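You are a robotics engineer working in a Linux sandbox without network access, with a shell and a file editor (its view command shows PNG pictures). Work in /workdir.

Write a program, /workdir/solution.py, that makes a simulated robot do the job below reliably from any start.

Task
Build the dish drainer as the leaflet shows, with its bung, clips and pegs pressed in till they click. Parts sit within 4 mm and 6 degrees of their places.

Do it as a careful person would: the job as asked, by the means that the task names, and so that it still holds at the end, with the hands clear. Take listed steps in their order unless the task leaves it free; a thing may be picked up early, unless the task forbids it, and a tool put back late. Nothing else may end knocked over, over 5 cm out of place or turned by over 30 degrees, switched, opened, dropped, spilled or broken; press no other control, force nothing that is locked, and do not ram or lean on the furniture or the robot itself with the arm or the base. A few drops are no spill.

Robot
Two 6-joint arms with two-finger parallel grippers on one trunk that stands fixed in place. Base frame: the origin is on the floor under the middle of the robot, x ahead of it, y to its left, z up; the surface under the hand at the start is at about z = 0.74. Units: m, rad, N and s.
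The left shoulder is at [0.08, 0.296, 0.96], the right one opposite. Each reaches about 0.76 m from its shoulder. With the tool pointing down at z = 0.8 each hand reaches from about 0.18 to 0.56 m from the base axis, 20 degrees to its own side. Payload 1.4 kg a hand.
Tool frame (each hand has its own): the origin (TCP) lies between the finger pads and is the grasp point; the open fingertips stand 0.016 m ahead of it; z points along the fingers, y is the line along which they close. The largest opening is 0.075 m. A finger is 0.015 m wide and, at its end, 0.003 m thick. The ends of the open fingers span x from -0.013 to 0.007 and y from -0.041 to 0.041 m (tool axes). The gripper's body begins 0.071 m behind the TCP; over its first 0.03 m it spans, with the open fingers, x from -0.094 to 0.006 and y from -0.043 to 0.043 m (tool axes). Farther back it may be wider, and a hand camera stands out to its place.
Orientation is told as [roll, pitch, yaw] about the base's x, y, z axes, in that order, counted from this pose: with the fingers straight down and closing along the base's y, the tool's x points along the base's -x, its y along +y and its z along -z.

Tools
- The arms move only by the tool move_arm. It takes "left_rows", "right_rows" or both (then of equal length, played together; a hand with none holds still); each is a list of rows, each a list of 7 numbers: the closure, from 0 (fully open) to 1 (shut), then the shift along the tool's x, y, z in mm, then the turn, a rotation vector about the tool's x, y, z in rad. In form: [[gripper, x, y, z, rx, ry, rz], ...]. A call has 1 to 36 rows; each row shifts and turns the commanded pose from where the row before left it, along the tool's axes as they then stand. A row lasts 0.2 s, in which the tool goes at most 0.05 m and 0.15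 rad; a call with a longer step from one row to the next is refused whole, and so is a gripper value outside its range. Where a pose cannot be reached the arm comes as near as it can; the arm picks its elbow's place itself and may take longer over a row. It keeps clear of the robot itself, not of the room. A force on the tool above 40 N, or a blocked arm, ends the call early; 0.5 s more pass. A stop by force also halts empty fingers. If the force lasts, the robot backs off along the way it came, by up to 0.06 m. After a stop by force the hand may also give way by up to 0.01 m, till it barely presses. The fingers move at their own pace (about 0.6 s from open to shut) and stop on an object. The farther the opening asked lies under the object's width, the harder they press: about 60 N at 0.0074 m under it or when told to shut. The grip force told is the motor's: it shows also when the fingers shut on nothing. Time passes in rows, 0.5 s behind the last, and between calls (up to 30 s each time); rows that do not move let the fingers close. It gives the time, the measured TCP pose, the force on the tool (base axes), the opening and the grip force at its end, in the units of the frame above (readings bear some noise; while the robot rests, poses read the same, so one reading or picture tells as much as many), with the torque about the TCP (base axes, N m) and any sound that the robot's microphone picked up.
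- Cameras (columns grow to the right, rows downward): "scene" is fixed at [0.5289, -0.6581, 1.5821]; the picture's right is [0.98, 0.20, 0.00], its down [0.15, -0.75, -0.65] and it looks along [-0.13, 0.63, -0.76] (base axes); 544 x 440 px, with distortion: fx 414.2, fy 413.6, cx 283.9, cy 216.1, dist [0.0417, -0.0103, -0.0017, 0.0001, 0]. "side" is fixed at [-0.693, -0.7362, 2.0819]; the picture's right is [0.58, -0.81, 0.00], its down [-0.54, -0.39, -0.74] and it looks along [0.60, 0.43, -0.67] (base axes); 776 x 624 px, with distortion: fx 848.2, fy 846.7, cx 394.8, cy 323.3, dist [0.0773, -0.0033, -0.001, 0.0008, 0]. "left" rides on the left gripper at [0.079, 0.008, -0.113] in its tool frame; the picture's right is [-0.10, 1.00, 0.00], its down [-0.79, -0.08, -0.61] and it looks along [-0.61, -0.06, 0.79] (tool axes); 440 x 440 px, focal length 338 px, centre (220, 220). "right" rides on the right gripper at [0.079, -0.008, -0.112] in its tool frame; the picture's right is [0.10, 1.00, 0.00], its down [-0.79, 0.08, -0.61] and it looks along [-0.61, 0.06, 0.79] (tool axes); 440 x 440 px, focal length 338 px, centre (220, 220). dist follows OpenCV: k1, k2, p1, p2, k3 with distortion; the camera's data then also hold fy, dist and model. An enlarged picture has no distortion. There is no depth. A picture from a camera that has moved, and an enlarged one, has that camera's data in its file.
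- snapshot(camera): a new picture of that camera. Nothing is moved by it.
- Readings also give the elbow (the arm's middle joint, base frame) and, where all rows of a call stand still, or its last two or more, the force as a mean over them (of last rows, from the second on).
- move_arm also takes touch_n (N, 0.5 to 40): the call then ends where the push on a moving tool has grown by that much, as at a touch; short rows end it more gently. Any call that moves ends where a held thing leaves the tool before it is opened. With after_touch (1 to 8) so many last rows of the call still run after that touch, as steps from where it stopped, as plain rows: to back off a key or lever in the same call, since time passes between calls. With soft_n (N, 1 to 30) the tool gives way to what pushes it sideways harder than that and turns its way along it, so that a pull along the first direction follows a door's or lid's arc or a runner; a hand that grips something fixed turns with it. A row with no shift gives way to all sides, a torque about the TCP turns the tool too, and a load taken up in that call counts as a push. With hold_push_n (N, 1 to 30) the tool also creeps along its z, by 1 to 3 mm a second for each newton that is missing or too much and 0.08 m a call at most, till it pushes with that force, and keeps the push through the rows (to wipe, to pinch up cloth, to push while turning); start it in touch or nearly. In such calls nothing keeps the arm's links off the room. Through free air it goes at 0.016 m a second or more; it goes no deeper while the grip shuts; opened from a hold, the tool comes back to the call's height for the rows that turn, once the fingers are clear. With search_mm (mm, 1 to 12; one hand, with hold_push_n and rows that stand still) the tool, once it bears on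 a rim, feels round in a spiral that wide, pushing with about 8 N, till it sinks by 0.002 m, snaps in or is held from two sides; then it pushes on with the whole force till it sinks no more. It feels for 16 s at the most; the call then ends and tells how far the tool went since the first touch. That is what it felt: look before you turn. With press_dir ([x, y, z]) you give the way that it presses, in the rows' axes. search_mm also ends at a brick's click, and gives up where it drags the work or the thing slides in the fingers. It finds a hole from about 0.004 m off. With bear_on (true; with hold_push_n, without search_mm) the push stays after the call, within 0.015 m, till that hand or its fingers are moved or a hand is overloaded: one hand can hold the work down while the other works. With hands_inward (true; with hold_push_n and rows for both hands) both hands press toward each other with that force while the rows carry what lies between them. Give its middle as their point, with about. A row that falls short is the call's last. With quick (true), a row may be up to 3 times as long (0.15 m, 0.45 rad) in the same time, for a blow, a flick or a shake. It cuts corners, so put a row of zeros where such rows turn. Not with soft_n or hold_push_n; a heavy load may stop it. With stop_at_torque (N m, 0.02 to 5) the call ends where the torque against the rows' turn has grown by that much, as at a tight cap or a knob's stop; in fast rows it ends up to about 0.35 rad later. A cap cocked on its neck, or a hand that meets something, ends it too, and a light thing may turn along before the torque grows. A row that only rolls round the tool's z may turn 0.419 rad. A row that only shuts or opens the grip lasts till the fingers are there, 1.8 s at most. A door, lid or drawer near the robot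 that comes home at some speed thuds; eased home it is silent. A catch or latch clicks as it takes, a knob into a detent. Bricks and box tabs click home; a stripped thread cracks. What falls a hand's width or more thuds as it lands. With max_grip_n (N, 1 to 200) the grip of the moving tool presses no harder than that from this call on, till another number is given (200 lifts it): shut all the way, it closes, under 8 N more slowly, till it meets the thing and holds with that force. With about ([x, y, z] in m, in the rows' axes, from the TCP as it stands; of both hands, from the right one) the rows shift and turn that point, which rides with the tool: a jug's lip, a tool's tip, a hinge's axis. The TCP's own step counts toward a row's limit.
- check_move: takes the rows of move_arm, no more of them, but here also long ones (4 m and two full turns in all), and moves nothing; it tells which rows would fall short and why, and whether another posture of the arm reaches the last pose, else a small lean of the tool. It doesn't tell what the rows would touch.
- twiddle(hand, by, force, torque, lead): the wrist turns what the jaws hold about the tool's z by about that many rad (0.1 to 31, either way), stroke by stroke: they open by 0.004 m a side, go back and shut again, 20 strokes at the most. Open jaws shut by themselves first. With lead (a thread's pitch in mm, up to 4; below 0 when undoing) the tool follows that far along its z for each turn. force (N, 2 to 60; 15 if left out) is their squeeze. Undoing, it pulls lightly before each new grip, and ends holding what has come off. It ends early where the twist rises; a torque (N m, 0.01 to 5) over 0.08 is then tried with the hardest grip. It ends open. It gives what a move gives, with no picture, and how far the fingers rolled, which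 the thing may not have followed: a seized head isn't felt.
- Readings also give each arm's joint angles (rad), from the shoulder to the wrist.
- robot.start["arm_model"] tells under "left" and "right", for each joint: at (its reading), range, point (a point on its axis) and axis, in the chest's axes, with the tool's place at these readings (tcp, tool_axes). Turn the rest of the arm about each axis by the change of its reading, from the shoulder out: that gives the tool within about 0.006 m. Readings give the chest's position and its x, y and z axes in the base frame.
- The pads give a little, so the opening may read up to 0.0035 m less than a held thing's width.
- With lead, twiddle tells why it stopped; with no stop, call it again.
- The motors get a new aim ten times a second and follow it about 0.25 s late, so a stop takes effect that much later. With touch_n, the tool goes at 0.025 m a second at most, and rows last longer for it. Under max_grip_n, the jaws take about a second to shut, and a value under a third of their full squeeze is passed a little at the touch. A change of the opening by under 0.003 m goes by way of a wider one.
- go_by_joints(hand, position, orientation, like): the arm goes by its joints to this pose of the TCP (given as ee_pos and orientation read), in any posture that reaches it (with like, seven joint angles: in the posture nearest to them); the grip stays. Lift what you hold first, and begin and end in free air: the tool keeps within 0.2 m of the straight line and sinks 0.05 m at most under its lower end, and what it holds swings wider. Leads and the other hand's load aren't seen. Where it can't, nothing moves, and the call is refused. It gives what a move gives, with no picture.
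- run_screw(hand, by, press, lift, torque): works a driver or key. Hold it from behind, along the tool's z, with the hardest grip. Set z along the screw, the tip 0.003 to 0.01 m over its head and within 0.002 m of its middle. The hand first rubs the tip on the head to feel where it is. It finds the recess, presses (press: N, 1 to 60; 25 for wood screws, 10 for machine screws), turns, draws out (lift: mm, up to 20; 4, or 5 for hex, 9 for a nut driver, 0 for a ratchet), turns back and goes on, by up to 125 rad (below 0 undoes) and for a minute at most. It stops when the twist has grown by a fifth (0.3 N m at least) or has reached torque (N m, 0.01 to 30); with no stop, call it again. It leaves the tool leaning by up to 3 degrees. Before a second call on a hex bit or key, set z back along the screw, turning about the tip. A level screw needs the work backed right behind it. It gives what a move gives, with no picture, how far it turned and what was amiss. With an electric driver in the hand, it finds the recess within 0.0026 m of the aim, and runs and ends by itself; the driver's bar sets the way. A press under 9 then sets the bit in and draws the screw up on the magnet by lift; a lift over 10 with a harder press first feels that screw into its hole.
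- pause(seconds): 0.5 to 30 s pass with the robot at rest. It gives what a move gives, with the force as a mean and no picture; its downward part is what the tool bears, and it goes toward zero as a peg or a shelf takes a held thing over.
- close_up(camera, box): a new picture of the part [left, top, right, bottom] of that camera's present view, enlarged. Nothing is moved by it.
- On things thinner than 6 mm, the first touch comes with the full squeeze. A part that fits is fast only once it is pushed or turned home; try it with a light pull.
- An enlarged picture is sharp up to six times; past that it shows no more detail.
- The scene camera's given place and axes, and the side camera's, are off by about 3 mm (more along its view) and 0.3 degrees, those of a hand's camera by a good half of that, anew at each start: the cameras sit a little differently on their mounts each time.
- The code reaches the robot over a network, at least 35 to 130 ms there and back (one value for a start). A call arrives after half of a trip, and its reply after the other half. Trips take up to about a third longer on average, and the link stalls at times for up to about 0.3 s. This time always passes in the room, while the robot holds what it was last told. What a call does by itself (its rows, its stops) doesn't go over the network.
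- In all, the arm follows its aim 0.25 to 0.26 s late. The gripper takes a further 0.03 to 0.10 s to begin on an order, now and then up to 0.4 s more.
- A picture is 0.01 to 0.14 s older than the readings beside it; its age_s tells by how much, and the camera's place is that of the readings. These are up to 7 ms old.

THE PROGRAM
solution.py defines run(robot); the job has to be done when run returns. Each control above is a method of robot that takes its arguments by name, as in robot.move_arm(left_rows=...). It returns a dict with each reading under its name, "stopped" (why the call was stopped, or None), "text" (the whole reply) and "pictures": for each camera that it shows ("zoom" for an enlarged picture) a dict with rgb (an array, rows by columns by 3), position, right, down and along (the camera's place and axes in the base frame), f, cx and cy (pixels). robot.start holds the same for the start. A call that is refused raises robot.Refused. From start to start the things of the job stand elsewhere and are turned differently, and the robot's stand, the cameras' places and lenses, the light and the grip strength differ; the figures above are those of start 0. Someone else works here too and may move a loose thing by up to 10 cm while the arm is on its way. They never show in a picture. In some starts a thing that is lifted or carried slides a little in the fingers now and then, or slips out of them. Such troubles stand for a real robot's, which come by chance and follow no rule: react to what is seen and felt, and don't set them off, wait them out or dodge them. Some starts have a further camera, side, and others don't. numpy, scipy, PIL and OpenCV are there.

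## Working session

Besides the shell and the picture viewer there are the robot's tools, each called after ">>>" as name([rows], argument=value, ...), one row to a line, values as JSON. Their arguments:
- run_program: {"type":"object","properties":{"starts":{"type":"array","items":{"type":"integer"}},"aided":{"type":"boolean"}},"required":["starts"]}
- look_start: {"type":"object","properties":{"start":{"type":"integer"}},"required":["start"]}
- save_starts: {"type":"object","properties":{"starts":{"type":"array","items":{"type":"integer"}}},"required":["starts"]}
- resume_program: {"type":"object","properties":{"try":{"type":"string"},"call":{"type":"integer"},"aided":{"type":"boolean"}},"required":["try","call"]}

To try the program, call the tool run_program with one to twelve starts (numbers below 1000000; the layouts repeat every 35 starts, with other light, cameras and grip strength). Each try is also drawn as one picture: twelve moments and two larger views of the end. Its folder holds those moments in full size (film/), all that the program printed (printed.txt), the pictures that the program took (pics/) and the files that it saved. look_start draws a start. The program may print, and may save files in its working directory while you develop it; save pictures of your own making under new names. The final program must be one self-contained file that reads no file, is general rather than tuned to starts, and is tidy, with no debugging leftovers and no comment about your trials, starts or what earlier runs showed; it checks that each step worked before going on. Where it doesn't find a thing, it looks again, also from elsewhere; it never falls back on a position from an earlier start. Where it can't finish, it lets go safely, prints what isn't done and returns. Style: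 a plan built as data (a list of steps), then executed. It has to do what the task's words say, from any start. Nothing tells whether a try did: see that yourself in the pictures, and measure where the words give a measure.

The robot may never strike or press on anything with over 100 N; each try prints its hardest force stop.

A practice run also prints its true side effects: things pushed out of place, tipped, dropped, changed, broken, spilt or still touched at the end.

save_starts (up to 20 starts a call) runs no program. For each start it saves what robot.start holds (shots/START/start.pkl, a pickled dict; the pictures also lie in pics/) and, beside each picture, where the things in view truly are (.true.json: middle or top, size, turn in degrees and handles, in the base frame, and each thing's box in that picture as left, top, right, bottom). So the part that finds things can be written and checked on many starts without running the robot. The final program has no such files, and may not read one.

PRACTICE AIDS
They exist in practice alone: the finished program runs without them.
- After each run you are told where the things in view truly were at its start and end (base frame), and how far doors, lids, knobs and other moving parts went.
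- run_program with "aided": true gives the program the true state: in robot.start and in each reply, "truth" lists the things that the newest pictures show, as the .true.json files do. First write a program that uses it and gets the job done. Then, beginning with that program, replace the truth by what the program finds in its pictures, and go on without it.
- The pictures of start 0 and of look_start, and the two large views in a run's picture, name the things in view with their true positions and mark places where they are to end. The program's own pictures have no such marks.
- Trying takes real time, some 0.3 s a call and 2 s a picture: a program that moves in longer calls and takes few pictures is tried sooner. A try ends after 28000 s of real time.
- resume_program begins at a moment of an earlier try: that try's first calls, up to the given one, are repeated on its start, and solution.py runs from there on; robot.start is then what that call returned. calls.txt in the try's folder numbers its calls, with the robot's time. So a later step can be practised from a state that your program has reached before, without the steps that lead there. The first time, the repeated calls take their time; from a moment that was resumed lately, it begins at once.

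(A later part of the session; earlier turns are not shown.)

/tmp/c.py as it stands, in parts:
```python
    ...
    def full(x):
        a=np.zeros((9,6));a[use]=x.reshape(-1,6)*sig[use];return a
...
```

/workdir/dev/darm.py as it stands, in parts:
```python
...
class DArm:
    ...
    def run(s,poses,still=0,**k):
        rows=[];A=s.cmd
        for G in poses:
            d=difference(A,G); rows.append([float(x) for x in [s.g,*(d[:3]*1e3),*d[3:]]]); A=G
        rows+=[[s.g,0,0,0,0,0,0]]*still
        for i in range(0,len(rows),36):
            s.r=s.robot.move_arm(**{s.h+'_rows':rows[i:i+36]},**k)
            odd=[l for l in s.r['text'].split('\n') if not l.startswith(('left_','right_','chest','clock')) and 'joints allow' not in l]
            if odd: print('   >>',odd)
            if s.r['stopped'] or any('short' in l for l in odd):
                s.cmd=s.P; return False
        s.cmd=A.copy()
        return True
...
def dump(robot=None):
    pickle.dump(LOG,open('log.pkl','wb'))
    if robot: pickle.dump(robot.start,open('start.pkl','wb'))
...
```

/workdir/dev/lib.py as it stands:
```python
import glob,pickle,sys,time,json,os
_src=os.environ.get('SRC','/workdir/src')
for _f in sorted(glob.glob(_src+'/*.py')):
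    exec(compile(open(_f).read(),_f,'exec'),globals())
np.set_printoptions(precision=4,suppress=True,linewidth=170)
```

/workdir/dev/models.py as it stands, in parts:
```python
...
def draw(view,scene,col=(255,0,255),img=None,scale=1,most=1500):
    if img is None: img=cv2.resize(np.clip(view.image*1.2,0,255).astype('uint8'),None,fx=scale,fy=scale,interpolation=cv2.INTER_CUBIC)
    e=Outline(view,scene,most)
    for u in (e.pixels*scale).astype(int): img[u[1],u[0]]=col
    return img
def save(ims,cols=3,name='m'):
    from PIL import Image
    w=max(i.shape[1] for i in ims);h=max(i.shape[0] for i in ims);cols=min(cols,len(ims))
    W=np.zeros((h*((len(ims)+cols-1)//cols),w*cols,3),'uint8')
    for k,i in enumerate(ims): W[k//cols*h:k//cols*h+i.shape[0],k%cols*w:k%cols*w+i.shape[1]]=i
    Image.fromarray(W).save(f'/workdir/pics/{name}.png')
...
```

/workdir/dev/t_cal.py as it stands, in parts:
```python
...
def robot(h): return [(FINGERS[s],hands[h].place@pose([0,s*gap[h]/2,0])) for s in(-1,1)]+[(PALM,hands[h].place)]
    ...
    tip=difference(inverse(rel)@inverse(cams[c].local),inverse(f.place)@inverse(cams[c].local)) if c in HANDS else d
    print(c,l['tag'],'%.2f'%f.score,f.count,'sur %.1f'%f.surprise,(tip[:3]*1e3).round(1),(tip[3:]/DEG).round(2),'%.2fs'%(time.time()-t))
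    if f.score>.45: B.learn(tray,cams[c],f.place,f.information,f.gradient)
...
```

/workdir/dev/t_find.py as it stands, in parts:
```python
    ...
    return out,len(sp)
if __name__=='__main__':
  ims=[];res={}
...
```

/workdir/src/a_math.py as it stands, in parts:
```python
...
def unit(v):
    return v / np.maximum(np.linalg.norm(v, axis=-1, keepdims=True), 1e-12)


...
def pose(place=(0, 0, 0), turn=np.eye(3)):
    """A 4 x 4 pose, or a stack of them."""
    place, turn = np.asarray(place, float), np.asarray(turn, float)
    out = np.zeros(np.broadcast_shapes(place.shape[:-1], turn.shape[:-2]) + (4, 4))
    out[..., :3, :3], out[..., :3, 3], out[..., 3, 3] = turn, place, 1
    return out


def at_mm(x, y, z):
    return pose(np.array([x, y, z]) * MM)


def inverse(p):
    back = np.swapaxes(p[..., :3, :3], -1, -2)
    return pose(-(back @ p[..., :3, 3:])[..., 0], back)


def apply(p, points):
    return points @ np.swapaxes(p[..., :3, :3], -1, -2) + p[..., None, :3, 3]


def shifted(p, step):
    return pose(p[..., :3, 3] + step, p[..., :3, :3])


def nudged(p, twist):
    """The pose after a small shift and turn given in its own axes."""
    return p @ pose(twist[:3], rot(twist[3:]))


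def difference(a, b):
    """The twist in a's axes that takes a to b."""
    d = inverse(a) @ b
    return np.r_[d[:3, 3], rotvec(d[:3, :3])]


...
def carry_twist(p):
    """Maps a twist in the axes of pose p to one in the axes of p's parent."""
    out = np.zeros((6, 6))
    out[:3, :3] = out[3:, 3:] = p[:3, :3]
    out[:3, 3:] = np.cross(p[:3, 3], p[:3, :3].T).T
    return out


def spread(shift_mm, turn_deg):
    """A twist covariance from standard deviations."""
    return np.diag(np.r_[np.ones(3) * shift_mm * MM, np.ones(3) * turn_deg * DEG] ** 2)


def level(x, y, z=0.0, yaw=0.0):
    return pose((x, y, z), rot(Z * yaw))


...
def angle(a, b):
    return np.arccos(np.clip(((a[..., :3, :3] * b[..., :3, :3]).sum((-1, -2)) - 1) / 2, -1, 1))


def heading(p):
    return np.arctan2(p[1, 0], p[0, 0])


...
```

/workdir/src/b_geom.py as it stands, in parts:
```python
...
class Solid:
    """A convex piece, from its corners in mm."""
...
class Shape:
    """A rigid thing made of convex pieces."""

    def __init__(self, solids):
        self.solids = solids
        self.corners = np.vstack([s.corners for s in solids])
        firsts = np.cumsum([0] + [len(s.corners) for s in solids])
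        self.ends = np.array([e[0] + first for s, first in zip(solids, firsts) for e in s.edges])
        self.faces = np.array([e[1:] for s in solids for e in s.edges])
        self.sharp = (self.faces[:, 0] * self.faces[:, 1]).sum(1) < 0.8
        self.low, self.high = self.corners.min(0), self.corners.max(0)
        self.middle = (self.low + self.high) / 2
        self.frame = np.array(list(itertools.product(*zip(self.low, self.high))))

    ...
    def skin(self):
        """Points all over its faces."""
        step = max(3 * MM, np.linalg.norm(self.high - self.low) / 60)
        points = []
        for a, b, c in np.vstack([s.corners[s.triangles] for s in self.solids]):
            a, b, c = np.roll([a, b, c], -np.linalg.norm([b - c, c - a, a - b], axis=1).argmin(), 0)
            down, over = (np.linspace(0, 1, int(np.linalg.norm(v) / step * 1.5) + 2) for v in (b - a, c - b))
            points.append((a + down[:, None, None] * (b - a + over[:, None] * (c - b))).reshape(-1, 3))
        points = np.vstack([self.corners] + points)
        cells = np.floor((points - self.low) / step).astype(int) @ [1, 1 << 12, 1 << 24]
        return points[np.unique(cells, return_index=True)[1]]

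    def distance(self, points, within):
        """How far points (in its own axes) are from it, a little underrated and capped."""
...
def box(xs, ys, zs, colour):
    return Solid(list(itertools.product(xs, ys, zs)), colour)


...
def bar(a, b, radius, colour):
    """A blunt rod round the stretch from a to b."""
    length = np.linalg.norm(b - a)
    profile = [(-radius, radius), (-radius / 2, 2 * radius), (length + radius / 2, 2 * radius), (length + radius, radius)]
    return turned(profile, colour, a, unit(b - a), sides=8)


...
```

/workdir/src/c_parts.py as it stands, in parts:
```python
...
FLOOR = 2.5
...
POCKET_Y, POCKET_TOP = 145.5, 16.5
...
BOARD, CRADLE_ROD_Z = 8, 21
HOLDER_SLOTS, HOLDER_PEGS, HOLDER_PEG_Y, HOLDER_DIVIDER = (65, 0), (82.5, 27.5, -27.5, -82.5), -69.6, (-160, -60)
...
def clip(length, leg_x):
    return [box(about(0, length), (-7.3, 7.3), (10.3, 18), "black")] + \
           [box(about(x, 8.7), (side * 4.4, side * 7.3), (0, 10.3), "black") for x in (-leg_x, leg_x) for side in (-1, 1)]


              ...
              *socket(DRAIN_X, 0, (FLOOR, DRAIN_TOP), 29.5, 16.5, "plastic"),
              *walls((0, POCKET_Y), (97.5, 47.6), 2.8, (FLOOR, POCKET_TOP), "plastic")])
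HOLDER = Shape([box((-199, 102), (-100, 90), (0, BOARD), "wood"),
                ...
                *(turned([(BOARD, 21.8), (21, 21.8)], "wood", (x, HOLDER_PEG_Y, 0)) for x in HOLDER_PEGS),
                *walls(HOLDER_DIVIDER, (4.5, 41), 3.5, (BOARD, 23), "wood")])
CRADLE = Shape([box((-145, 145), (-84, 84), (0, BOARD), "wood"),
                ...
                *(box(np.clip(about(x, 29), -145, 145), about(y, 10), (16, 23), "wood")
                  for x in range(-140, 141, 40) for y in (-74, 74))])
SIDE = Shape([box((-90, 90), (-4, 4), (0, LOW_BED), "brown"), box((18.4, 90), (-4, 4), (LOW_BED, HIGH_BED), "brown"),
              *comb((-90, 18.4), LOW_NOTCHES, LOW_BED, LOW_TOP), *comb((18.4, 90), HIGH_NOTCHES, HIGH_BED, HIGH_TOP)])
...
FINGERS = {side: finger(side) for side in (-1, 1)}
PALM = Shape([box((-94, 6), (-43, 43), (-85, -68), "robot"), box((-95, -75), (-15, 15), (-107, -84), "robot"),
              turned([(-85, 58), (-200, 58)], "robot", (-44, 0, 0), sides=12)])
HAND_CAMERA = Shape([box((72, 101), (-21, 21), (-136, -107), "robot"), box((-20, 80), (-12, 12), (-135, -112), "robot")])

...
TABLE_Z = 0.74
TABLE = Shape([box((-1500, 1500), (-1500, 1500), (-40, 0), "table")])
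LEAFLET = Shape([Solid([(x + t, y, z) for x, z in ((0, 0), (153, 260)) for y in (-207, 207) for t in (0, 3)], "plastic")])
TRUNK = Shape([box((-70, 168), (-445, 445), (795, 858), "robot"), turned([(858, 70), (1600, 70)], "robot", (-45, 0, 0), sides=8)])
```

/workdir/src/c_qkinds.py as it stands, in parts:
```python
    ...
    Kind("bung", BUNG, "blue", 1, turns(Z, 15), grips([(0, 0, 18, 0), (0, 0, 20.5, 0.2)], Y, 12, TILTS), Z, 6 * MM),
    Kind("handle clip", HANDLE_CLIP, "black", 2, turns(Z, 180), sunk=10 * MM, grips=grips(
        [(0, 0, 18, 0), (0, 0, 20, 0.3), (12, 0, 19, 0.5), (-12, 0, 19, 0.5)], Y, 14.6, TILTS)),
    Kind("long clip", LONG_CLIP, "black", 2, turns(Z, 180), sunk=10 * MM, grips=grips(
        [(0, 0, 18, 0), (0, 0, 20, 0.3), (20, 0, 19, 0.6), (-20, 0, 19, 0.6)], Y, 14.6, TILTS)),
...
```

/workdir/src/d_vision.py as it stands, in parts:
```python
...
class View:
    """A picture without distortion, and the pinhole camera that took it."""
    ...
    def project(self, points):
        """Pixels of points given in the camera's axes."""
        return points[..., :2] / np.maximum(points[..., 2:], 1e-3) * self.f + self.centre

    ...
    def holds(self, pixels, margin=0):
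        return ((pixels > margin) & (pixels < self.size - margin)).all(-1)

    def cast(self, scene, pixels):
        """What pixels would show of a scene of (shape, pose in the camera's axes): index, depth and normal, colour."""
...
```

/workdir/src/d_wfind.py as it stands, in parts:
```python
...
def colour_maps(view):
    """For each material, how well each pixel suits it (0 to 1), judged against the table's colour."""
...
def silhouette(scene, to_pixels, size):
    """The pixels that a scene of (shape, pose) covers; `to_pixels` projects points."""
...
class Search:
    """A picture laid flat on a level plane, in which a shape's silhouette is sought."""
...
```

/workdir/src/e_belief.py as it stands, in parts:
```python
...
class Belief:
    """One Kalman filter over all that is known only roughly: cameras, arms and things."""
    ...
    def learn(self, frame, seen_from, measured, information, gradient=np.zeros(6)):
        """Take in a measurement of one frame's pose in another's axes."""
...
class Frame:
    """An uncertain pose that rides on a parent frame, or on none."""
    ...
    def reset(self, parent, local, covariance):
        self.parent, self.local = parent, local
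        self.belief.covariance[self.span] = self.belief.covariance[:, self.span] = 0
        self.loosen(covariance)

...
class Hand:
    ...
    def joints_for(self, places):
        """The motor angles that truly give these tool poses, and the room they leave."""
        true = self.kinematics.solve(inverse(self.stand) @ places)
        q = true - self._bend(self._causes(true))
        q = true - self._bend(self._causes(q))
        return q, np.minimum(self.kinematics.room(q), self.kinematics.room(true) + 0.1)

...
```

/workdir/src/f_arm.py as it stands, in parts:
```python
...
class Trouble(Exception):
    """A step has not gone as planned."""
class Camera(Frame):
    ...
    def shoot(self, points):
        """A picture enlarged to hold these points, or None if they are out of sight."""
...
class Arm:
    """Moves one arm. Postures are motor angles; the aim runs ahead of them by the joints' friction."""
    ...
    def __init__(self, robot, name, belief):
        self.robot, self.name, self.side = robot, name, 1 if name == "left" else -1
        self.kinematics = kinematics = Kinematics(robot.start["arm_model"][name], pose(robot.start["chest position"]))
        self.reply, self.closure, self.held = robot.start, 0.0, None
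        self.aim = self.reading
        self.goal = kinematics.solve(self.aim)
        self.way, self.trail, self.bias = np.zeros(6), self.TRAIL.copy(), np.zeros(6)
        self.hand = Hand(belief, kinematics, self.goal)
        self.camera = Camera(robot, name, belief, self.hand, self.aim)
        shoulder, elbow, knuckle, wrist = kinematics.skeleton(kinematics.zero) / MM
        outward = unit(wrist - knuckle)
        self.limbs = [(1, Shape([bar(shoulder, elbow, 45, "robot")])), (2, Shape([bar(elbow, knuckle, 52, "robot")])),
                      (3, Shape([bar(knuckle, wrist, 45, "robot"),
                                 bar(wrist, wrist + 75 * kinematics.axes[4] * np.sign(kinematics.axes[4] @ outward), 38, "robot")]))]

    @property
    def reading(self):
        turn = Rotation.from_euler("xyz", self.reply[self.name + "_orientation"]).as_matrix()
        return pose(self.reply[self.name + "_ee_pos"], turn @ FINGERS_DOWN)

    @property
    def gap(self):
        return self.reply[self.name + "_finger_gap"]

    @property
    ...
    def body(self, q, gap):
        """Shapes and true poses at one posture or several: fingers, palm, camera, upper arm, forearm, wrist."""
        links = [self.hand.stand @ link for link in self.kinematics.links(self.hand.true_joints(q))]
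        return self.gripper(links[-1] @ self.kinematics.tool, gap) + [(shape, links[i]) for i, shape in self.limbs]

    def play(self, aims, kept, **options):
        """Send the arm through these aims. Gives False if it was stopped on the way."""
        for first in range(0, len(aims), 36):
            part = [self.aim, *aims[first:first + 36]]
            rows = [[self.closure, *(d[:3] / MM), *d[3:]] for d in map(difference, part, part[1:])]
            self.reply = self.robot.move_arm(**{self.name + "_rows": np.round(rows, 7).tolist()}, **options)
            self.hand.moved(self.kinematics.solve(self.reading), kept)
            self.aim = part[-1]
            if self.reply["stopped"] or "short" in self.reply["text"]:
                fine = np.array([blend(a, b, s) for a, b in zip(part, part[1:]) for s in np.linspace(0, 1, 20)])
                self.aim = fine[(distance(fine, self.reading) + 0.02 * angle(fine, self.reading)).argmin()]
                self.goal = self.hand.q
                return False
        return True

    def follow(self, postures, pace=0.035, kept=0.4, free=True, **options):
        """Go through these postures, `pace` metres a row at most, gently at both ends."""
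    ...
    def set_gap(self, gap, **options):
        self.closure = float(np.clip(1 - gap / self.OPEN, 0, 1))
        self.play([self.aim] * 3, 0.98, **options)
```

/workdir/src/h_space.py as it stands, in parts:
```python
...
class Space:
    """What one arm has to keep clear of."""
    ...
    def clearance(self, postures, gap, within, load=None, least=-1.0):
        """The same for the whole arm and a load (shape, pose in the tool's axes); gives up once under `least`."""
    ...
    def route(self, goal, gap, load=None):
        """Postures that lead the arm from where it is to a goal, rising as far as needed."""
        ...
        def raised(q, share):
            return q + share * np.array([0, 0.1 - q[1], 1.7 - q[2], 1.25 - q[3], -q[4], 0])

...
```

View /workdir/pics/m.png

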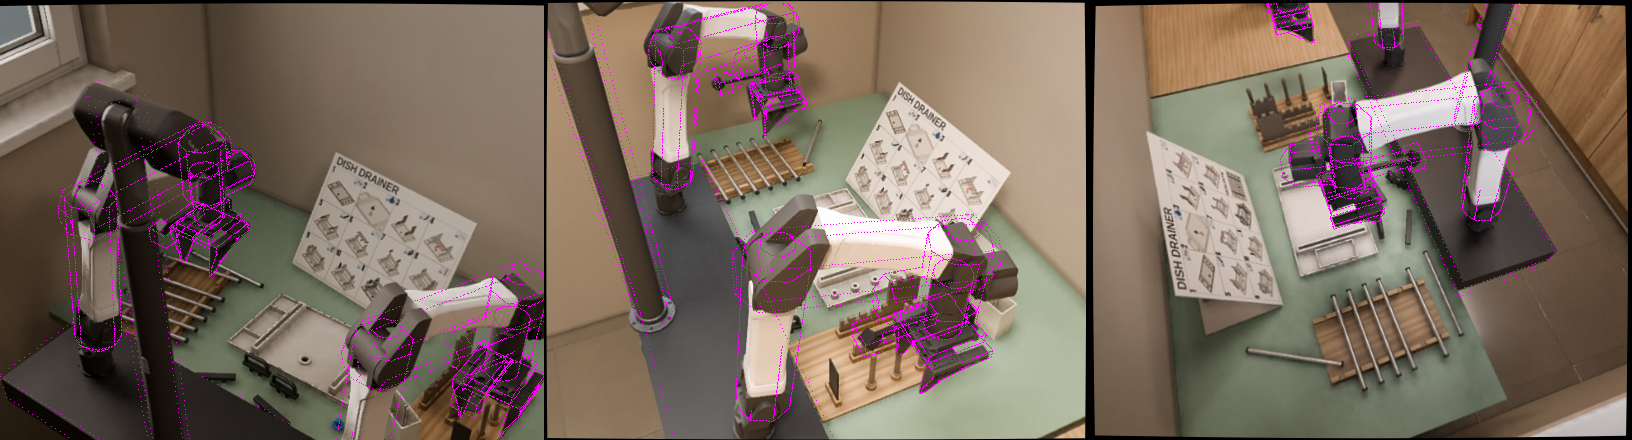

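```bash
cd /workdir && python - <<'EOF'
s=open('src/b_geom.py').read()
s=s.replace('''    def __init__(self, solids):
        self.solids = solids
''','''    def __init__(self, solids, grain=3):
        self.solids, self.grain = solids, grain * MM
''')
s=s.replace('''        """Points all over its faces."""
        step = max(3 * MM, np.linalg.norm(self.high - self.low) / 60)
''','''        """Points all over its faces, about a grain apart."""
        step = self.grain
''')
open('src/b_geom.py','w').write(s)
s=open('src/c_parts.py').read()
s=s.replace('''(FLOOR, POCKET_TOP), "plastic")])''','''(FLOOR, POCKET_TOP), "plastic")], 4)''')
s=s.replace('''(BOARD, 23), "wood")])''','''(BOARD, 23), "wood")], 5)''')
s=s.replace('''for y in (-74, 74))])
SIDE''','''for y in (-74, 74))], 5)
SIDE''')
s=s.replace('''sides=12)])''','''sides=12)], 8)''').replace('''(-135, -112), "robot")])''','''(-135, -112), "robot")], 8)''')
s=s.replace('''for t in (0, 3)], "plastic")])''','''for t in (0, 3)], "plastic")], 8)''').replace('''sides=8)])''','''sides=8)], 15)''')
s+='''WALL = Shape([box((0, 900), (45, 50), (700, 1400), "robot"), box((-100, 650), (-50, 50), (1140, 1260), "robot")], 20)
'''
open('src/c_parts.py','w').write(s)
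s=open('src/f_arm.py').read()
old=s[s.index('        outward = unit(wrist'):s.index('    @property\n    def reading')]
new='''        bump = elbow + 50 * unit(np.cross(knuckle - elbow, kinematics.axes[2]))
        motor = wrist + 75 * kinematics.axes[4] * np.sign(kinematics.axes[4] @ (wrist - shoulder))
        self.limbs = [(link, Shape([bar(*ends, "robot") for ends in bars], 15)) for link, bars in (
            (1, [(shoulder, elbow, 45)]), (2, [(elbow, knuckle, 42), (bump, knuckle, 45)]),
            (3, [(knuckle, wrist, 45), (wrist, motor, 38)]))]

'''
s=s.replace(old,new)
open('src/f_arm.py','w').write(s)
s=open('src/h_space.py').read()
s=s.replace("1.25 - q[3], -q[4], 0]","1.25 - q[3], np.pi / 2 - q[4], 0]")
open('src/h_space.py','w').write(s)
EOF
cat > src/g_cell.py <<'EOF'

# ---------------------------------------------------------------- the workplace as seen so far

class Thing(Frame):
    def __init__(self, belief, kind):
        super().__init__(belief)
        self.kind, self.shape, self.known, self.fitted = kind, kind.shape, False, False

    @property
    def corners(self):
        return apply(self.place, self.shape.frame)

    @property
    def middle(self):
        return apply(self.place, self.shape.middle[None])[0]


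class Cell:
    """The robot, its cameras and the things before it."""

    ZONE = np.array([[0.1, -0.65], [0.85, 0.72]])
    GOOD_FIT = 0.42

    def __init__(self, robot):
        self.belief, self.random = Belief(), np.random.default_rng(0)
        self.table = Frame(self.belief, None, level(0, 0, TABLE_Z), spread(np.array([0, 0, 1]), 0))
        self.arms = [Arm(robot, name, self.belief) for name in HANDS]
        self.cameras = [Camera(robot, name, self.belief) for name in ("scene", "side") if name in robot.start["pictures"]]
        self.stock = {name: [Thing(self.belief, kind) for _ in range(kind.count)] for name, kind in KINDS.items()}
        self.tray, self.holder, self.cradle = (self.stock[name][0] for name in ("tray", "holder", "cradle"))
        self.room = [(TRUNK, np.eye(4))]

    @property
    def things(self):
        return [thing for group in self.stock.values() for thing in group if thing.known]

    def other(self, arm):
        return self.arms[arm is self.arms[0]]

    def robot_scene(self, camera):
        return self.room[:1] + [piece for arm in self.arms for i, piece in enumerate(arm.body(arm.hand.q, arm.gap))
                                if arm.camera is not camera or i < 3]

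    def backdrop(self, camera, without):
        """All that is known but one thing, in a camera's axes."""
        scene = [(t.shape, t.place) for t in self.things if t is not without] + [(TABLE, self.table.place)]
        back = inverse(camera.place)
        return [(shape, back @ place) for shape, place in scene + self.robot_scene(camera)]

    def fit(self, camera, view, thing, narrowed=None, tries=1):
        """The best fit of a thing's edges in a picture, near where it is expected."""
        relative, covariance = self.belief.doubt(thing, camera)
        if narrowed is not None:
            covariance = np.linalg.inv(np.linalg.inv(covariance + spread(0.01, 0.01)) + np.linalg.inv(narrowed))
        view.place, others = camera.place, self.backdrop(camera, thing)
        best = Fit(view, [(thing.shape, relative)] + others, covariance)
        for _ in range(tries - 1):
            if best.score > 0.55:
                break
            start = nudged(relative, self.random.multivariate_normal(np.zeros(6), covariance))
            best = max(best, Fit(view, [(thing.shape, start)] + others, covariance / 2), key=lambda fit: fit.score)
        return best

    def measure(self, camera, view, thing, tries=1):
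        """Learn from a picture where a thing is. Gives whether it was seen there."""
        fit = self.fit(camera, view, thing, tries=tries)
        seen = fit.score > self.GOOD_FIT and fit.surprise < 5
        if seen:
            self.belief.learn(thing, camera, fit.place, fit.information, fit.gradient)
        return seen

    def look(self, camera, things, points=None, tries=1):
        """Take a picture of some points, or of the last thing, and measure each thing in it. Gives those seen."""
        points = things[-1].corners if points is None else points
        doubt = np.sqrt(np.trace(self.belief.doubt(things[-1], camera)[1][:3, :3]))
        view = camera.shoot(np.vstack([points + step * (2 * doubt + 5 * MM) for step in (X, Y, -X, -Y)]))
        return [thing for thing in things if view and self.measure(camera, view, thing, tries)]

    def measure_fingers(self, arm):
        """Learn where the hand's camera sits from where the fingers show in its picture."""
        shape = Shape([Solid(solid.corners / MM + Y * side * arm.gap / MM / 2, "robot")
                       for side in (-1, 1) for solid in FINGERS[side].solids[:2]])
        view = arm.camera.shoot(apply(arm.hand.place, shape.frame))
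        relative, covariance = self.belief.doubt(arm.hand, arm.camera)
        fit = Fit(view, [(shape, relative)] + self.backdrop(arm.camera, None), covariance)
        if fit.score > 0.55:
            self.belief.learn(arm.hand, arm.camera, fit.place, fit.information, fit.gradient)

    # ---- finding things anew

    def suits(self, camera, view, kind):
        """For each pixel, from 1 where it has a kind's colour to -1 where not; 0 where something known explains it."""
        alike = {"steel": ("steel", "black"), "black": ("steel", "black"), "wood": ("wood", "brown")}.get(kind.colour, [kind.colour])
        scene = [(t.shape, t.place) for t in self.things if t.kind.colour in alike] + self.robot_scene(camera)
        back = inverse(camera.place)
        scene = [(shape, back @ place) for shape, place in scene if apply(back @ place, shape.frame)[:, 2].max() > 0]
        hidden = cv2.dilate(silhouette(scene, view.project, view.size), np.ones((5, 5)))
        return (2 * colour_maps(view)[kind.colour] - 1) * (1 - hidden) * (view.image.sum(2) > 0)

    def guesses(self, camera, view, kind, zone):
        """Where in a zone of the table a picture seems to show a kind of thing, likeliest first."""
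        shape, floor = kind.shape, self.table.place[2, 3]
        sizes = np.sort(shape.high - shape.low)
        step, pitch = np.clip(sizes[1] / 12, 1.5 * MM, 5 * MM), max(0.06, sizes[1] * 0.7)
        period = 360 if kind.axis is Y else 360 / len(kind.twins)
        yaws = np.arange(0, period / (1 + (kind.axis is Y)), np.clip(sizes[1] / sizes[2] * 60, 4, 8)) * DEG
        view.place, base = camera.place, floor - shape.low[2]
        search = Search(view, self.suits(camera, view, kind), zone.mean(0), np.ptp(zone, axis=0) / 2, base + shape.middle[2], step)
        places = [level(x, y, base, yaw) for x, y in search.spots(pitch, sizes[1] * min(sizes[2], pitch) * 0.3) for yaw in yaws]
        kept = []
        for score, place in sorted(search.best(shape, places, pitch * 0.6, 4 * step), key=lambda found: -found[0]):
            if score > 0.35 and all(distance(place, other) > 0.03 or angle(place @ kind.twins, other).min() > 0.4 for _, other in kept):
                kept.append((score, place))
        return kept

    def likeness(self, camera, view, kind, relative):
        """How well the colours inside and round a silhouette bear out a thing at this pose, up to 1."""
        suits, inside = self.suits(camera, view, kind), silhouette([(kind.shape, relative)], view.project, view.size)
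        around = cv2.dilate(inside, np.ones((2 * int(6 * MM * view.f / relative[2, 3]) + 3,) * 2)) - inside
        return 0.6 * (suits * inside).sum() / max(inside.sum(), 1) - 0.4 * (suits * around).sum() / max(around.sum(), 1)

    def confirm(self, camera, thing, place):
        """Check a guess in an enlarged picture, and take it on if it holds."""
        spots = apply(place, thing.shape.skin[::5])
        uneven = any((t.shape.distance(apply(inverse(t.place), spots), 0.02) < 4 * MM).any() for t in self.things)
        rise, lean = (5, 4) if uneven and thing.kind.grips else (0.3, 0.2)
        upright = carry_twist(pose(turn=place[:3, :3].T))
        doubt = upright @ spread(np.array([40, 40, rise]), np.array([lean, lean, 20])) @ upright.T
        thing.reset(self.table, inverse(self.table.place) @ shifted(place, Z * (rise - 0.3) * MM), doubt)
        view = camera.shoot(np.vstack([thing.corners + step * 0.015 for step in (X, Y, -X, -Y)]))
        fit = view and self.fit(camera, view, thing, spread(5, 5), tries=4)
        if fit and fit.score > self.GOOD_FIT and fit.score + self.likeness(camera, view, thing.kind, fit.place) > 1.05:
            self.belief.learn(thing, camera, fit.place, fit.information, fit.gradient)
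            thing.known = True
        return thing.known

    def missing(self, kind):
        return [thing for thing in self.stock[kind.name] if not thing.known]

    def find(self, camera, kinds, zone):
        """Look for the missing things of some kinds in one picture of a zone."""
        corners = np.array([(x, y, self.table.place[2, 3] + z) for x in zone[:, 0] for y in zone[:, 1] for z in (0, 0.08)])
        view = camera.shoot(corners) if any(map(self.missing, kinds)) else None
        for kind in kinds if view else ():
            for _, place in self.guesses(camera, view, kind, zone)[:len(self.missing(kind)) + 3] if self.missing(kind) else ():
                if self.missing(kind) and not any(distance(t.place, place) < 0.012 for t in self.things):
                    self.confirm(camera, self.missing(kind)[0], place)
EOF
cat > src/i_survey.py <<'EOF'

# ---------------------------------------------------------------- getting to know the workplace

def travel(cell, arm, goal):
    load = arm.held and (arm.held.shape, arm.held.local)
    if not arm.follow(Space(cell, arm).route(goal, arm.gap, load)):
        raise Trouble("the %s arm was stopped on its way" % arm.name)


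def find_wall(cell):
    """The wall with its window sill runs along the table's left edge."""
    edge = 0.5
    for camera in cell.cameras:
        flat = Search(camera.lens, colour_maps(camera.lens)["table"], (0.55, 0.4), np.array([0.25, 0.4]), TABLE_Z, 5 * MM).flat
        edge = max([edge, *np.flatnonzero(np.minimum.accumulate((flat > 0.6).sum(1)[110:]) > 10) * 5 * MM + 0.55])
    cell.room[1:] = [(WALL, level(0, edge))]


def park(cell, arm):
    """Fold an arm back, to where it hides least of the table from the scene camera."""
    lens = cell.cameras[0].lens
    spots = np.array([(x, y, TABLE_Z) for x in np.arange(0.2, 0.65, 0.04) for y in np.arange(-0.4, 0.55, 0.04)])
    pixels, back = lens.project(apply(inverse(lens.place), spots)), inverse(lens.place)
    postures = np.array([[arm.side * swivel * DEG, -0.55, 1.95, 1.35, np.pi / 2, 0] for swivel in (5, 30, 55, 80)])
    free = Space(cell, arm).clearance(postures, arm.OPEN, 0.04)
    costs = [(lens.cast([(shape, back @ place) for shape, place in arm.body(q, arm.OPEN)], pixels)[0] >= 0).sum()
             + 4 * abs(q[0]) + 1e5 * (0.04 - clear) for q, clear in zip(postures, free)]
    goal = postures[np.argmin(costs)]
    if abs(goal - arm.goal).max() > 0.01:
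        travel(cell, arm, goal)


def viewpoint(cell, arm, target, unlike=(), lowest=0.9):
    """A posture from which the hand's camera sees a point past the fingers, as unlike some others as may be."""
    count, mount = 600, arm.camera.local
    turn = Rotation.from_euler("zyx", cell.random.uniform(-1, 1, (count, 3)) * [2, 0.7, 0.7]).as_matrix() @ FINGERS_DOWN
    sight = mount[:3, 3] + (mount[:3, :3] @ unit(Z - 0.3 * Y)) * cell.random.uniform(0.24, 0.36, (count, 1))
    places = pose(target - (turn @ sight[..., None])[..., 0], turn)
    postures, room = arm.hand.joints_for(places)
    postures = postures[(room > 0.12) & (places[:, 2, 3] > lowest) & (places[:, 0, 3] > 0.28 - 0.1 * (target[0] < 0.35))]
    novelty = np.minimum.reduce([np.linalg.norm(postures - q, axis=1) for q in unlike] + [np.full(len(postures), 1.3)])
    space = Space(cell, arm)
    for q in postures[np.argsort(0.25 * np.linalg.norm(postures - arm.goal, axis=1) - novelty)][:60]:
        if space.clearance(q[None], arm.gap, 0.05)[0] > 0.045:
            return q
    return None


def calibrate(cell, arm):
    """Look at the tray and its neighbours from several postures, to learn where the hand truly is."""
    used, successes = [], 0
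    near = min((cell.holder, cell.cradle), key=lambda thing: np.linalg.norm(thing.middle - arm.kinematics.base))
    while successes < 5:
        if len(used) > 10:
            raise Trouble("the %s hand's camera does not make out the tray" % arm.name)
        thing = near if successes == 3 and len(used) < 6 and near.known else cell.tray
        q = viewpoint(cell, arm, thing.middle + Y * arm.side * 0.05 * (thing is cell.tray), used, 0.93 if successes < 2 else 0.87)
        used.append(arm.goal if q is None else q)
        if q is not None:
            travel(cell, arm, q)
            successes += len(cell.look(arm.camera, [thing], tries=8))
            if successes in (1, 4):
                cell.measure_fingers(arm)
                arm.set_gap(0.03)


def stocked(cell):
    """Where the holder and the cradle keep their parts: kind, fixture and pose on it."""
    return [*(("side", cell.holder, at_mm(0, y, BOARD)) for y in HOLDER_SLOTS),
            *(("peg", cell.holder, at_mm(x, HOLDER_PEG_Y, BOARD)) for x in HOLDER_PEGS),
            ("divider", cell.holder, at_mm(*HOLDER_DIVIDER, BOARD)),
            *(("rod", cell.cradle, at_mm(x, 0, CRADLE_ROD_Z)) for x in range(-120, 121, 40))]


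def check_stock(cell, camera):
    """See which of the fixtures' places hold their part."""
    for fixture in (cell.holder, cell.cradle):
        view = camera.shoot(np.vstack([fixture.corners + Z * rise for rise in (0, 0.08)])) if fixture.known else None
        if not view or not cell.measure(camera, view, fixture):
            continue
        for name, owner, local in stocked(cell):
            kind = KINDS[name]
            if owner is fixture and cell.missing(kind) and all(distance(t.place, fixture.place @ local) > 0.015 for t in cell.things):
                thing = cell.missing(kind)[0]
                thing.reset(fixture, local, spread(np.array([0.8, 6 if name == "rod" else 0.8, 0.5]), np.array([1, 1, 0.5])))
                thing.known = cell.measure(camera, view, thing)


def zones(middle, size):
    return np.clip(middle[:2] + np.array([[-1], [1]]) * size / 2, *Cell.ZONE)


def search_all(cell, names, spots, size):
    """Look for what is missing with the fixed cameras, then from close by with the hands' cameras."""
    kinds = [KINDS[name] for name in names]
    for camera in cell.cameras:
        for spot in spots:
            cell.find(camera, kinds, zones(spot, size))
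    for spot in spots:
        for step in ((-0.1, 0, 0), (0.1, 0, 0)):
            if not any(map(cell.missing, kinds)):
                return
            target = spot + step
            arm = min(cell.arms, key=lambda a: np.linalg.norm(target - a.kinematics.base))
            park(cell, cell.other(arm))
            q = viewpoint(cell, arm, target)
            if q is not None:
                travel(cell, arm, q)
                cell.find(arm.camera, kinds, zones(target, np.minimum(size, 0.6)))


def survey(cell):
    find_wall(cell)
    for arm in cell.arms:
        park(cell, arm)
    search_all(cell, ("tray", "leaflet", "holder", "cradle"), [np.array([0.5, 0.05, TABLE_Z])], np.array([0.8, 1.4]))
    if not cell.tray.known:
        raise Trouble("the tray is nowhere to be seen")
    for camera in cell.cameras:
        cell.look(camera, [cell.tray])
        check_stock(cell, camera)
    for arm in cell.arms:
        calibrate(cell, arm)
        park(cell, arm)
    search_all(cell, ("pot", "bung", "handle clip", "long clip", "rod"),
               [cell.tray.middle + (x, y, 0) for x, y in ((-0.12, 0), (0, -0.36), (-0.02, 0.36))], np.array([0.66, 0.52]))
EOF
cat > dev/devrun.py <<'EOF'
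import lib
from lib import *
from models import draw
import traceback
from PIL import Image
G=lib.__dict__
STATE=dict(n=0,calls=0,truth={},fits=[])
def tag(thing): return thing.kind.name.replace(' ','_')+str(STATE['cell'].stock[thing.kind.name].index(thing))
def say(*a): print('[%d]'%STATE['calls'],*a,flush=True)
class Spy:
    def __init__(s,robot): s._r=robot; s.start=robot.start; s.Refused=robot.Refused
    def __getattr__(s,name):
        f=getattr(s._r,name)
        def call(**k):
            r=f(**k); STATE['calls']+=1
            if r.get('truth'): STATE['truth']=r['truth']
            if name=='move_arm':
                odd=[l for l in r['text'].split('\n') if l and not l.startswith(('left_','right_','chest','clock')) and 'joints allow' not in l]
                if odd: say('   >>',[o.replace('the force on the tool changed by as much as was asked; the commanded pose now lies on the row\'s line, as far along as the tool got','touch') for o in odd])
            return r
        return call
_fit=Cell.fit
def fit(self,camera,view,thing,*a,**k):
    rel,cov=self.belief.doubt(thing,camera); f=_fit(self,camera,view,thing,*a,**k); STATE['n']+=1; n=STATE['n']
    d=difference(rel,f.place)
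    if VERB: say('  fit',n,camera.name,tag(thing),'%.2f'%f.score,f.count,'sur %.1f'%f.surprise,(d[:3]*1e3).round(1),(d[3:]/DEG).round(1))
    oth=[(s.__dict__.setdefault('label',None),p) for s,p in self.backdrop(camera,thing)]
    if not hasattr(view,'id'):
        view.id=n; Image.fromarray(np.clip(view.image,0,255).astype('uint8')).save('v/%04d.png'%n,compress_level=1)
    STATE['fits'].append(dict(n=n,call=STATE['calls'],view=view.id,f=view.f,centre=view.centre,cam=camera.name,camplace=camera.place,kind=thing.kind.name,tag=tag(thing),rel=rel,cov=cov,place=f.place,score=f.score,others=oth,held=isinstance(thing.parent,Hand),fitted=thing.fitted))
    return f
Cell.fit=fit
_like=Cell.likeness
def like(self,*a):
    r=_like(self,*a); say('     likeness %.2f'%r); return r
Cell.likeness=like
for _k,_v in list(G.items()):
    if isinstance(_v,Shape): _v.label=_k
for _s in (-1,1): FINGERS[_s].label=_s
VERB=True
def report(cell):
    for t in cell.things:
        print(tag(t),(t.middle*1e3).round(1),'yaw %.1f'%(heading(t.place)/DEG),'tilt %.1f'%(np.arccos(min(1,t.place[2,2]))/DEG))
    print('missing',[tag(t) for g in cell.stock.values() for t in g if not t.known])
def wrap(body):
    def run(robot):
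        os.makedirs('v',exist_ok=True); t0=time.time()
        cell=STATE['cell']=Cell(Spy(robot))
        try: body(cell)
        except Exception: traceback.print_exc(file=sys.stdout)
        pickle.dump(STATE['fits'],open('fits.pkl','wb'))
        pickle.dump(dict(start={k:v for k,v in robot.start.items()},things=[(t.kind.name,t.place) for t in cell.things],room=[p for s,p in cell.room],
            hands=[(a.hand.errors,a.hand.foot.local) for a in cell.arms]),open('cell.pkl','wb'))
        print('real time %.0f cpu %.0f'%(time.time()-t0,time.process_time()))
    return run
EOF
cat > dev/show.py <<'EOF'
"""show.py RUN cols scale n n n : overlays of logged fits"""
from lib import *
from models import draw,save
from PIL import Image
import lib
def rundir(r): return sorted(glob.glob('/workdir/runs/%s*'%(r if r!='last' else '')))[-1]
def load(d): return {f['n']:f for f in pickle.load(open(d+'/fits.pkl','rb'))}
def viewof(d,f): return View(np.array(Image.open(d+'/v/%04d.png'%f['view'])).astype(np.float32),f['f'],f['centre'],f['camplace'])
def others(f): return [(FINGERS[l] if l in(-1,1) else lib.__dict__[l],p) for l,p in f['others'] if l is not None]
if __name__=='__main__':
    d=rundir(sys.argv[1]); F=load(d); ims=[]; sc=float(sys.argv[3])
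    for n in sys.argv[4:]:
        f=F[int(n.rstrip('r'))]; v=viewof(d,f); sh=KINDS[f['kind']].shape
        img=cv2.resize((255*(v.image/255)**.75).astype('uint8'),None,fx=sc,fy=sc,interpolation=cv2.INTER_AREA if sc<1 else cv2.INTER_CUBIC)
        if not n.endswith('r'): draw(v,[(sh,f['place'])]+others(f),img=img,scale=sc,most=700)
        cv2.putText(img,'%s %s %.2f'%(n,f['tag'],f['score']),(4,14),0,.45,(255,255,0)); ims.append(img)
    save(ims,int(sys.argv[2]))
EOF
cat > solution.py <<'EOF'
import sys; sys.path.insert(0,'/workdir/dev')
from devrun import *
@wrap
def run(cell):
    try: survey(cell)
    finally: report(cell); print([a.trail/DEG for a in cell.arms],[a.bias/DEG for a in cell.arms],cell.room[1][1][1,3])
EOF
```

```text
(no output)
```

>>> run_program(starts=[0])

```text
start 0: the program ran to its end; ended at 96 s after 75 calls; force stops 0; side effects: none; picture: runs/009_start0/film.png
truly, at the start (base frame, m): rack side middle [0.535, -0.256, 0.808], turned -94.0 degrees; rack side middle [0.53, -0.321, 0.808], turned -94.0 degrees; rack rod middle [0.28, 0.392, 0.761], turned -81.0 degrees; rack rod middle [0.319, 0.398, 0.761], turned -81.0 degrees; rack rod middle [0.359, 0.404, 0.761], turned -81.0 degrees; rack rod middle [0.397, 0.41, 0.761], turned -81.0 degrees; rack rod middle [0.438, 0.416, 0.761], turned -81.0 degrees; rack rod middle [0.566, 0.386, 0.746], turned -91.0 degrees; rack rod middle [0.517, 0.428, 0.761], turned -81.0 degrees; cutlery pot middle [0.343, -0.243, 0.79], turned -28.0 degrees; pot divider middle [0.366, -0.37, 0.798], turned -94.0 degrees; drain bung middle [0.3, -0.131, 0.752], turned -123.0 degrees; long clip middle [0.249, 0.167, 0.749], turned 33.0 degrees; handle clip middle [0.328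, 0.103, 0.765], turned 0.0 degrees; long clip middle [0.246, 0.001, 0.749], turned -12.0 degrees; handle clip middle [0.311, 0.016, 0.765], turned -3.0 degrees
truly, at the end (base frame, m): rack side middle [0.535, -0.256, 0.808], turned -94.0 degrees; rack side middle [0.53, -0.321, 0.808], turned -94.0 degrees; rack rod middle [0.28, 0.392, 0.761], turned -81.0 degrees; rack rod middle [0.319, 0.398, 0.761], turned -81.0 degrees; rack rod middle [0.359, 0.404, 0.761], turned -81.0 degrees; rack rod middle [0.397, 0.41, 0.761], turned -81.0 degrees; rack rod middle [0.438, 0.416, 0.761], turned -81.0 degrees; rack rod middle [0.566, 0.386, 0.746], turned -91.0 degrees; rack rod middle [0.517, 0.428, 0.761], turned -81.0 degrees; cutlery pot middle [0.343, -0.243, 0.79], turned -28.0 degrees; pot divider middle [0.366, -0.37, 0.798], turned -94.0 degrees; drain bung middle [0.3, -0.131, 0.752], turned -123.0 degrees; long clip middle [0.249, 0.167, 0.749], turned 33.0 degrees; handle clip middle [0.328, 0.103, 0.765], turned 0.0 degrees; long clip middle [0.246, 0.001, 0.749], turned -12.0 degrees; handle clip middle [0.311, 0.016, 0.765], turned -3.0 degrees
. ]
[56]      likeness 0.22
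[57]   fit 43 scene long_clip0 0.31 500 sur 3.0 [-6.4 -0.7 -1.3] [-0.2 -0.1 -6.2]
[58]   fit 44 scene rod6 0.48 500 sur 4.7 [10.6 -2.6  6.7] [2.1 2.1 0. ]
[58]      likeness -0.34
[59]   fit 45 scene rod6 0.46 500 sur 2.3 [11.1  0.3  0.5] [ 1.5  0.  -0. ]
[59]      likeness -0.34
[60]   fit 46 scene rod6 0.41 500 sur 2.2 [ 2.4  3.3 -1.8] [ 0.7  1.3 -0.1]
[61]   fit 47 scene rod6 0.47 500 sur 2.1 [-10.2  -2.3   0.2] [ 0.2  0.  -0.2]
[61]      likeness -0.50
[63]   fit 48 scene long_clip0 0.29 500 sur 1.2 [-3.2 -1.9  0.1] [-0.1 -0.2  1.7]
[64]   fit 49 scene long_clip0 0.28 500 sur 2.5 [-8.1 -1.2  0.7] [ 0.2 -0.2  1.7]
[65]   fit 50 scene rod6 0.49 500 sur 2.4 [9.6 5.1 2. ] [-2.3 -0.  -0.2]
[65]      likeness -0.33
[66]   fit 51 scene rod6 0.44 500 sur 3.2 [-4.6  4.3 -1.5] [-0.9  0.5  0.1]
[66]      likeness 0.38
[67]   fit 52 scene rod6 0.63 323 sur 3.0 [6.5 0.9 1.2] [ 6.1 -0.1 -9.2]
[67]      likeness 0.43
[74]   fit 53 left long_clip0 0.53 500 sur 3.3 [-2.6 -1.8 -2.7] [ 0.  -0.1 -1.8]
[74]      likeness 0.86
[75]   fit 54 left long_clip1 0.69 500 sur 1.2 [-2.4 -0.4 -0.7] [-0.1  0.1  3.5]
[75]      likeness 0.91
tray0 [455.   33.8 752.4] yaw -0.1 tilt 0.2
leaflet0 [722.1  46.6 870.6] yaw -9.0 tilt 0.6
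holder0 [ 473.7 -325.   751.2] yaw -4.3 tilt 0.1
cradle0 [395.4 401.2 751.4] yaw 8.4 tilt 0.4
side0 [ 529.3 -258.5  807.8] yaw -4.4 tilt 0.1
peg0 [ 600.  -398.2  797.8] yaw -4.3 tilt 1.9
peg1 [ 544.8 -394.1  797.8] yaw -4.3 tilt 1.8
peg2 [ 489.6 -390.1  797.7] yaw -4.2 tilt 1.7
peg3 [ 434.4 -385.9  797.6] yaw -4.3 tilt 1.8
divider0 [ 360.  -370.8  797.5] yaw -3.5 tilt 0.4
pot0 [ 337.3 -243.5  789.1] yaw 61.8 tilt 0.2
bung0 [ 294.7 -132.8  752. ] yaw -0.4 tilt 0.0
handle_clip0 [305.9  14.4 764.7] yaw 86.7 tilt 0.1
handle_clip1 [323.1 100.7 764.7] yaw 90.0 tilt 0.1
long_clip0 [241.5  -3.1 748.9] yaw 78.2 tilt 0.0
long_clip1 [245.1 163.4 748.9] yaw 123.5 tilt 0.1
rod0 [275.8 388.8 761. ] yaw 8.6 tilt 0.2
rod1 [315.3 394.6 761. ] yaw 8.6 tilt 0.2
rod2 [354.9 400.4 761. ] yaw 8.6 tilt 0.2
rod3 [393.2 406.  760.9] yaw 8.6 tilt 0.2
rod4 [433.9 412.  760.9] yaw 8.6 tilt 0.3
rod5 [512.9 423.5 760.8] yaw 8.5 tilt 0.2
rod6 [638.3 -39.6 752.2] yaw -9.1 tilt 6.0
missing ['side1']
[array([0.1812, 0.3038, 0.2624, 0.2396, 0.2638, 0.1951]), array([0.1891, 0.2735, 0.282 , 0.2506, 0.1819, 0.1874])] [array([-0.034 , -0.021 , -0.0385, -0.0471, -0.0884, -0.0237]), array([-0.0046,  0.0424, -0.0662, -0.0176, -0.0443,  0.0177])] 0.625
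real time 156 cpu 23
```

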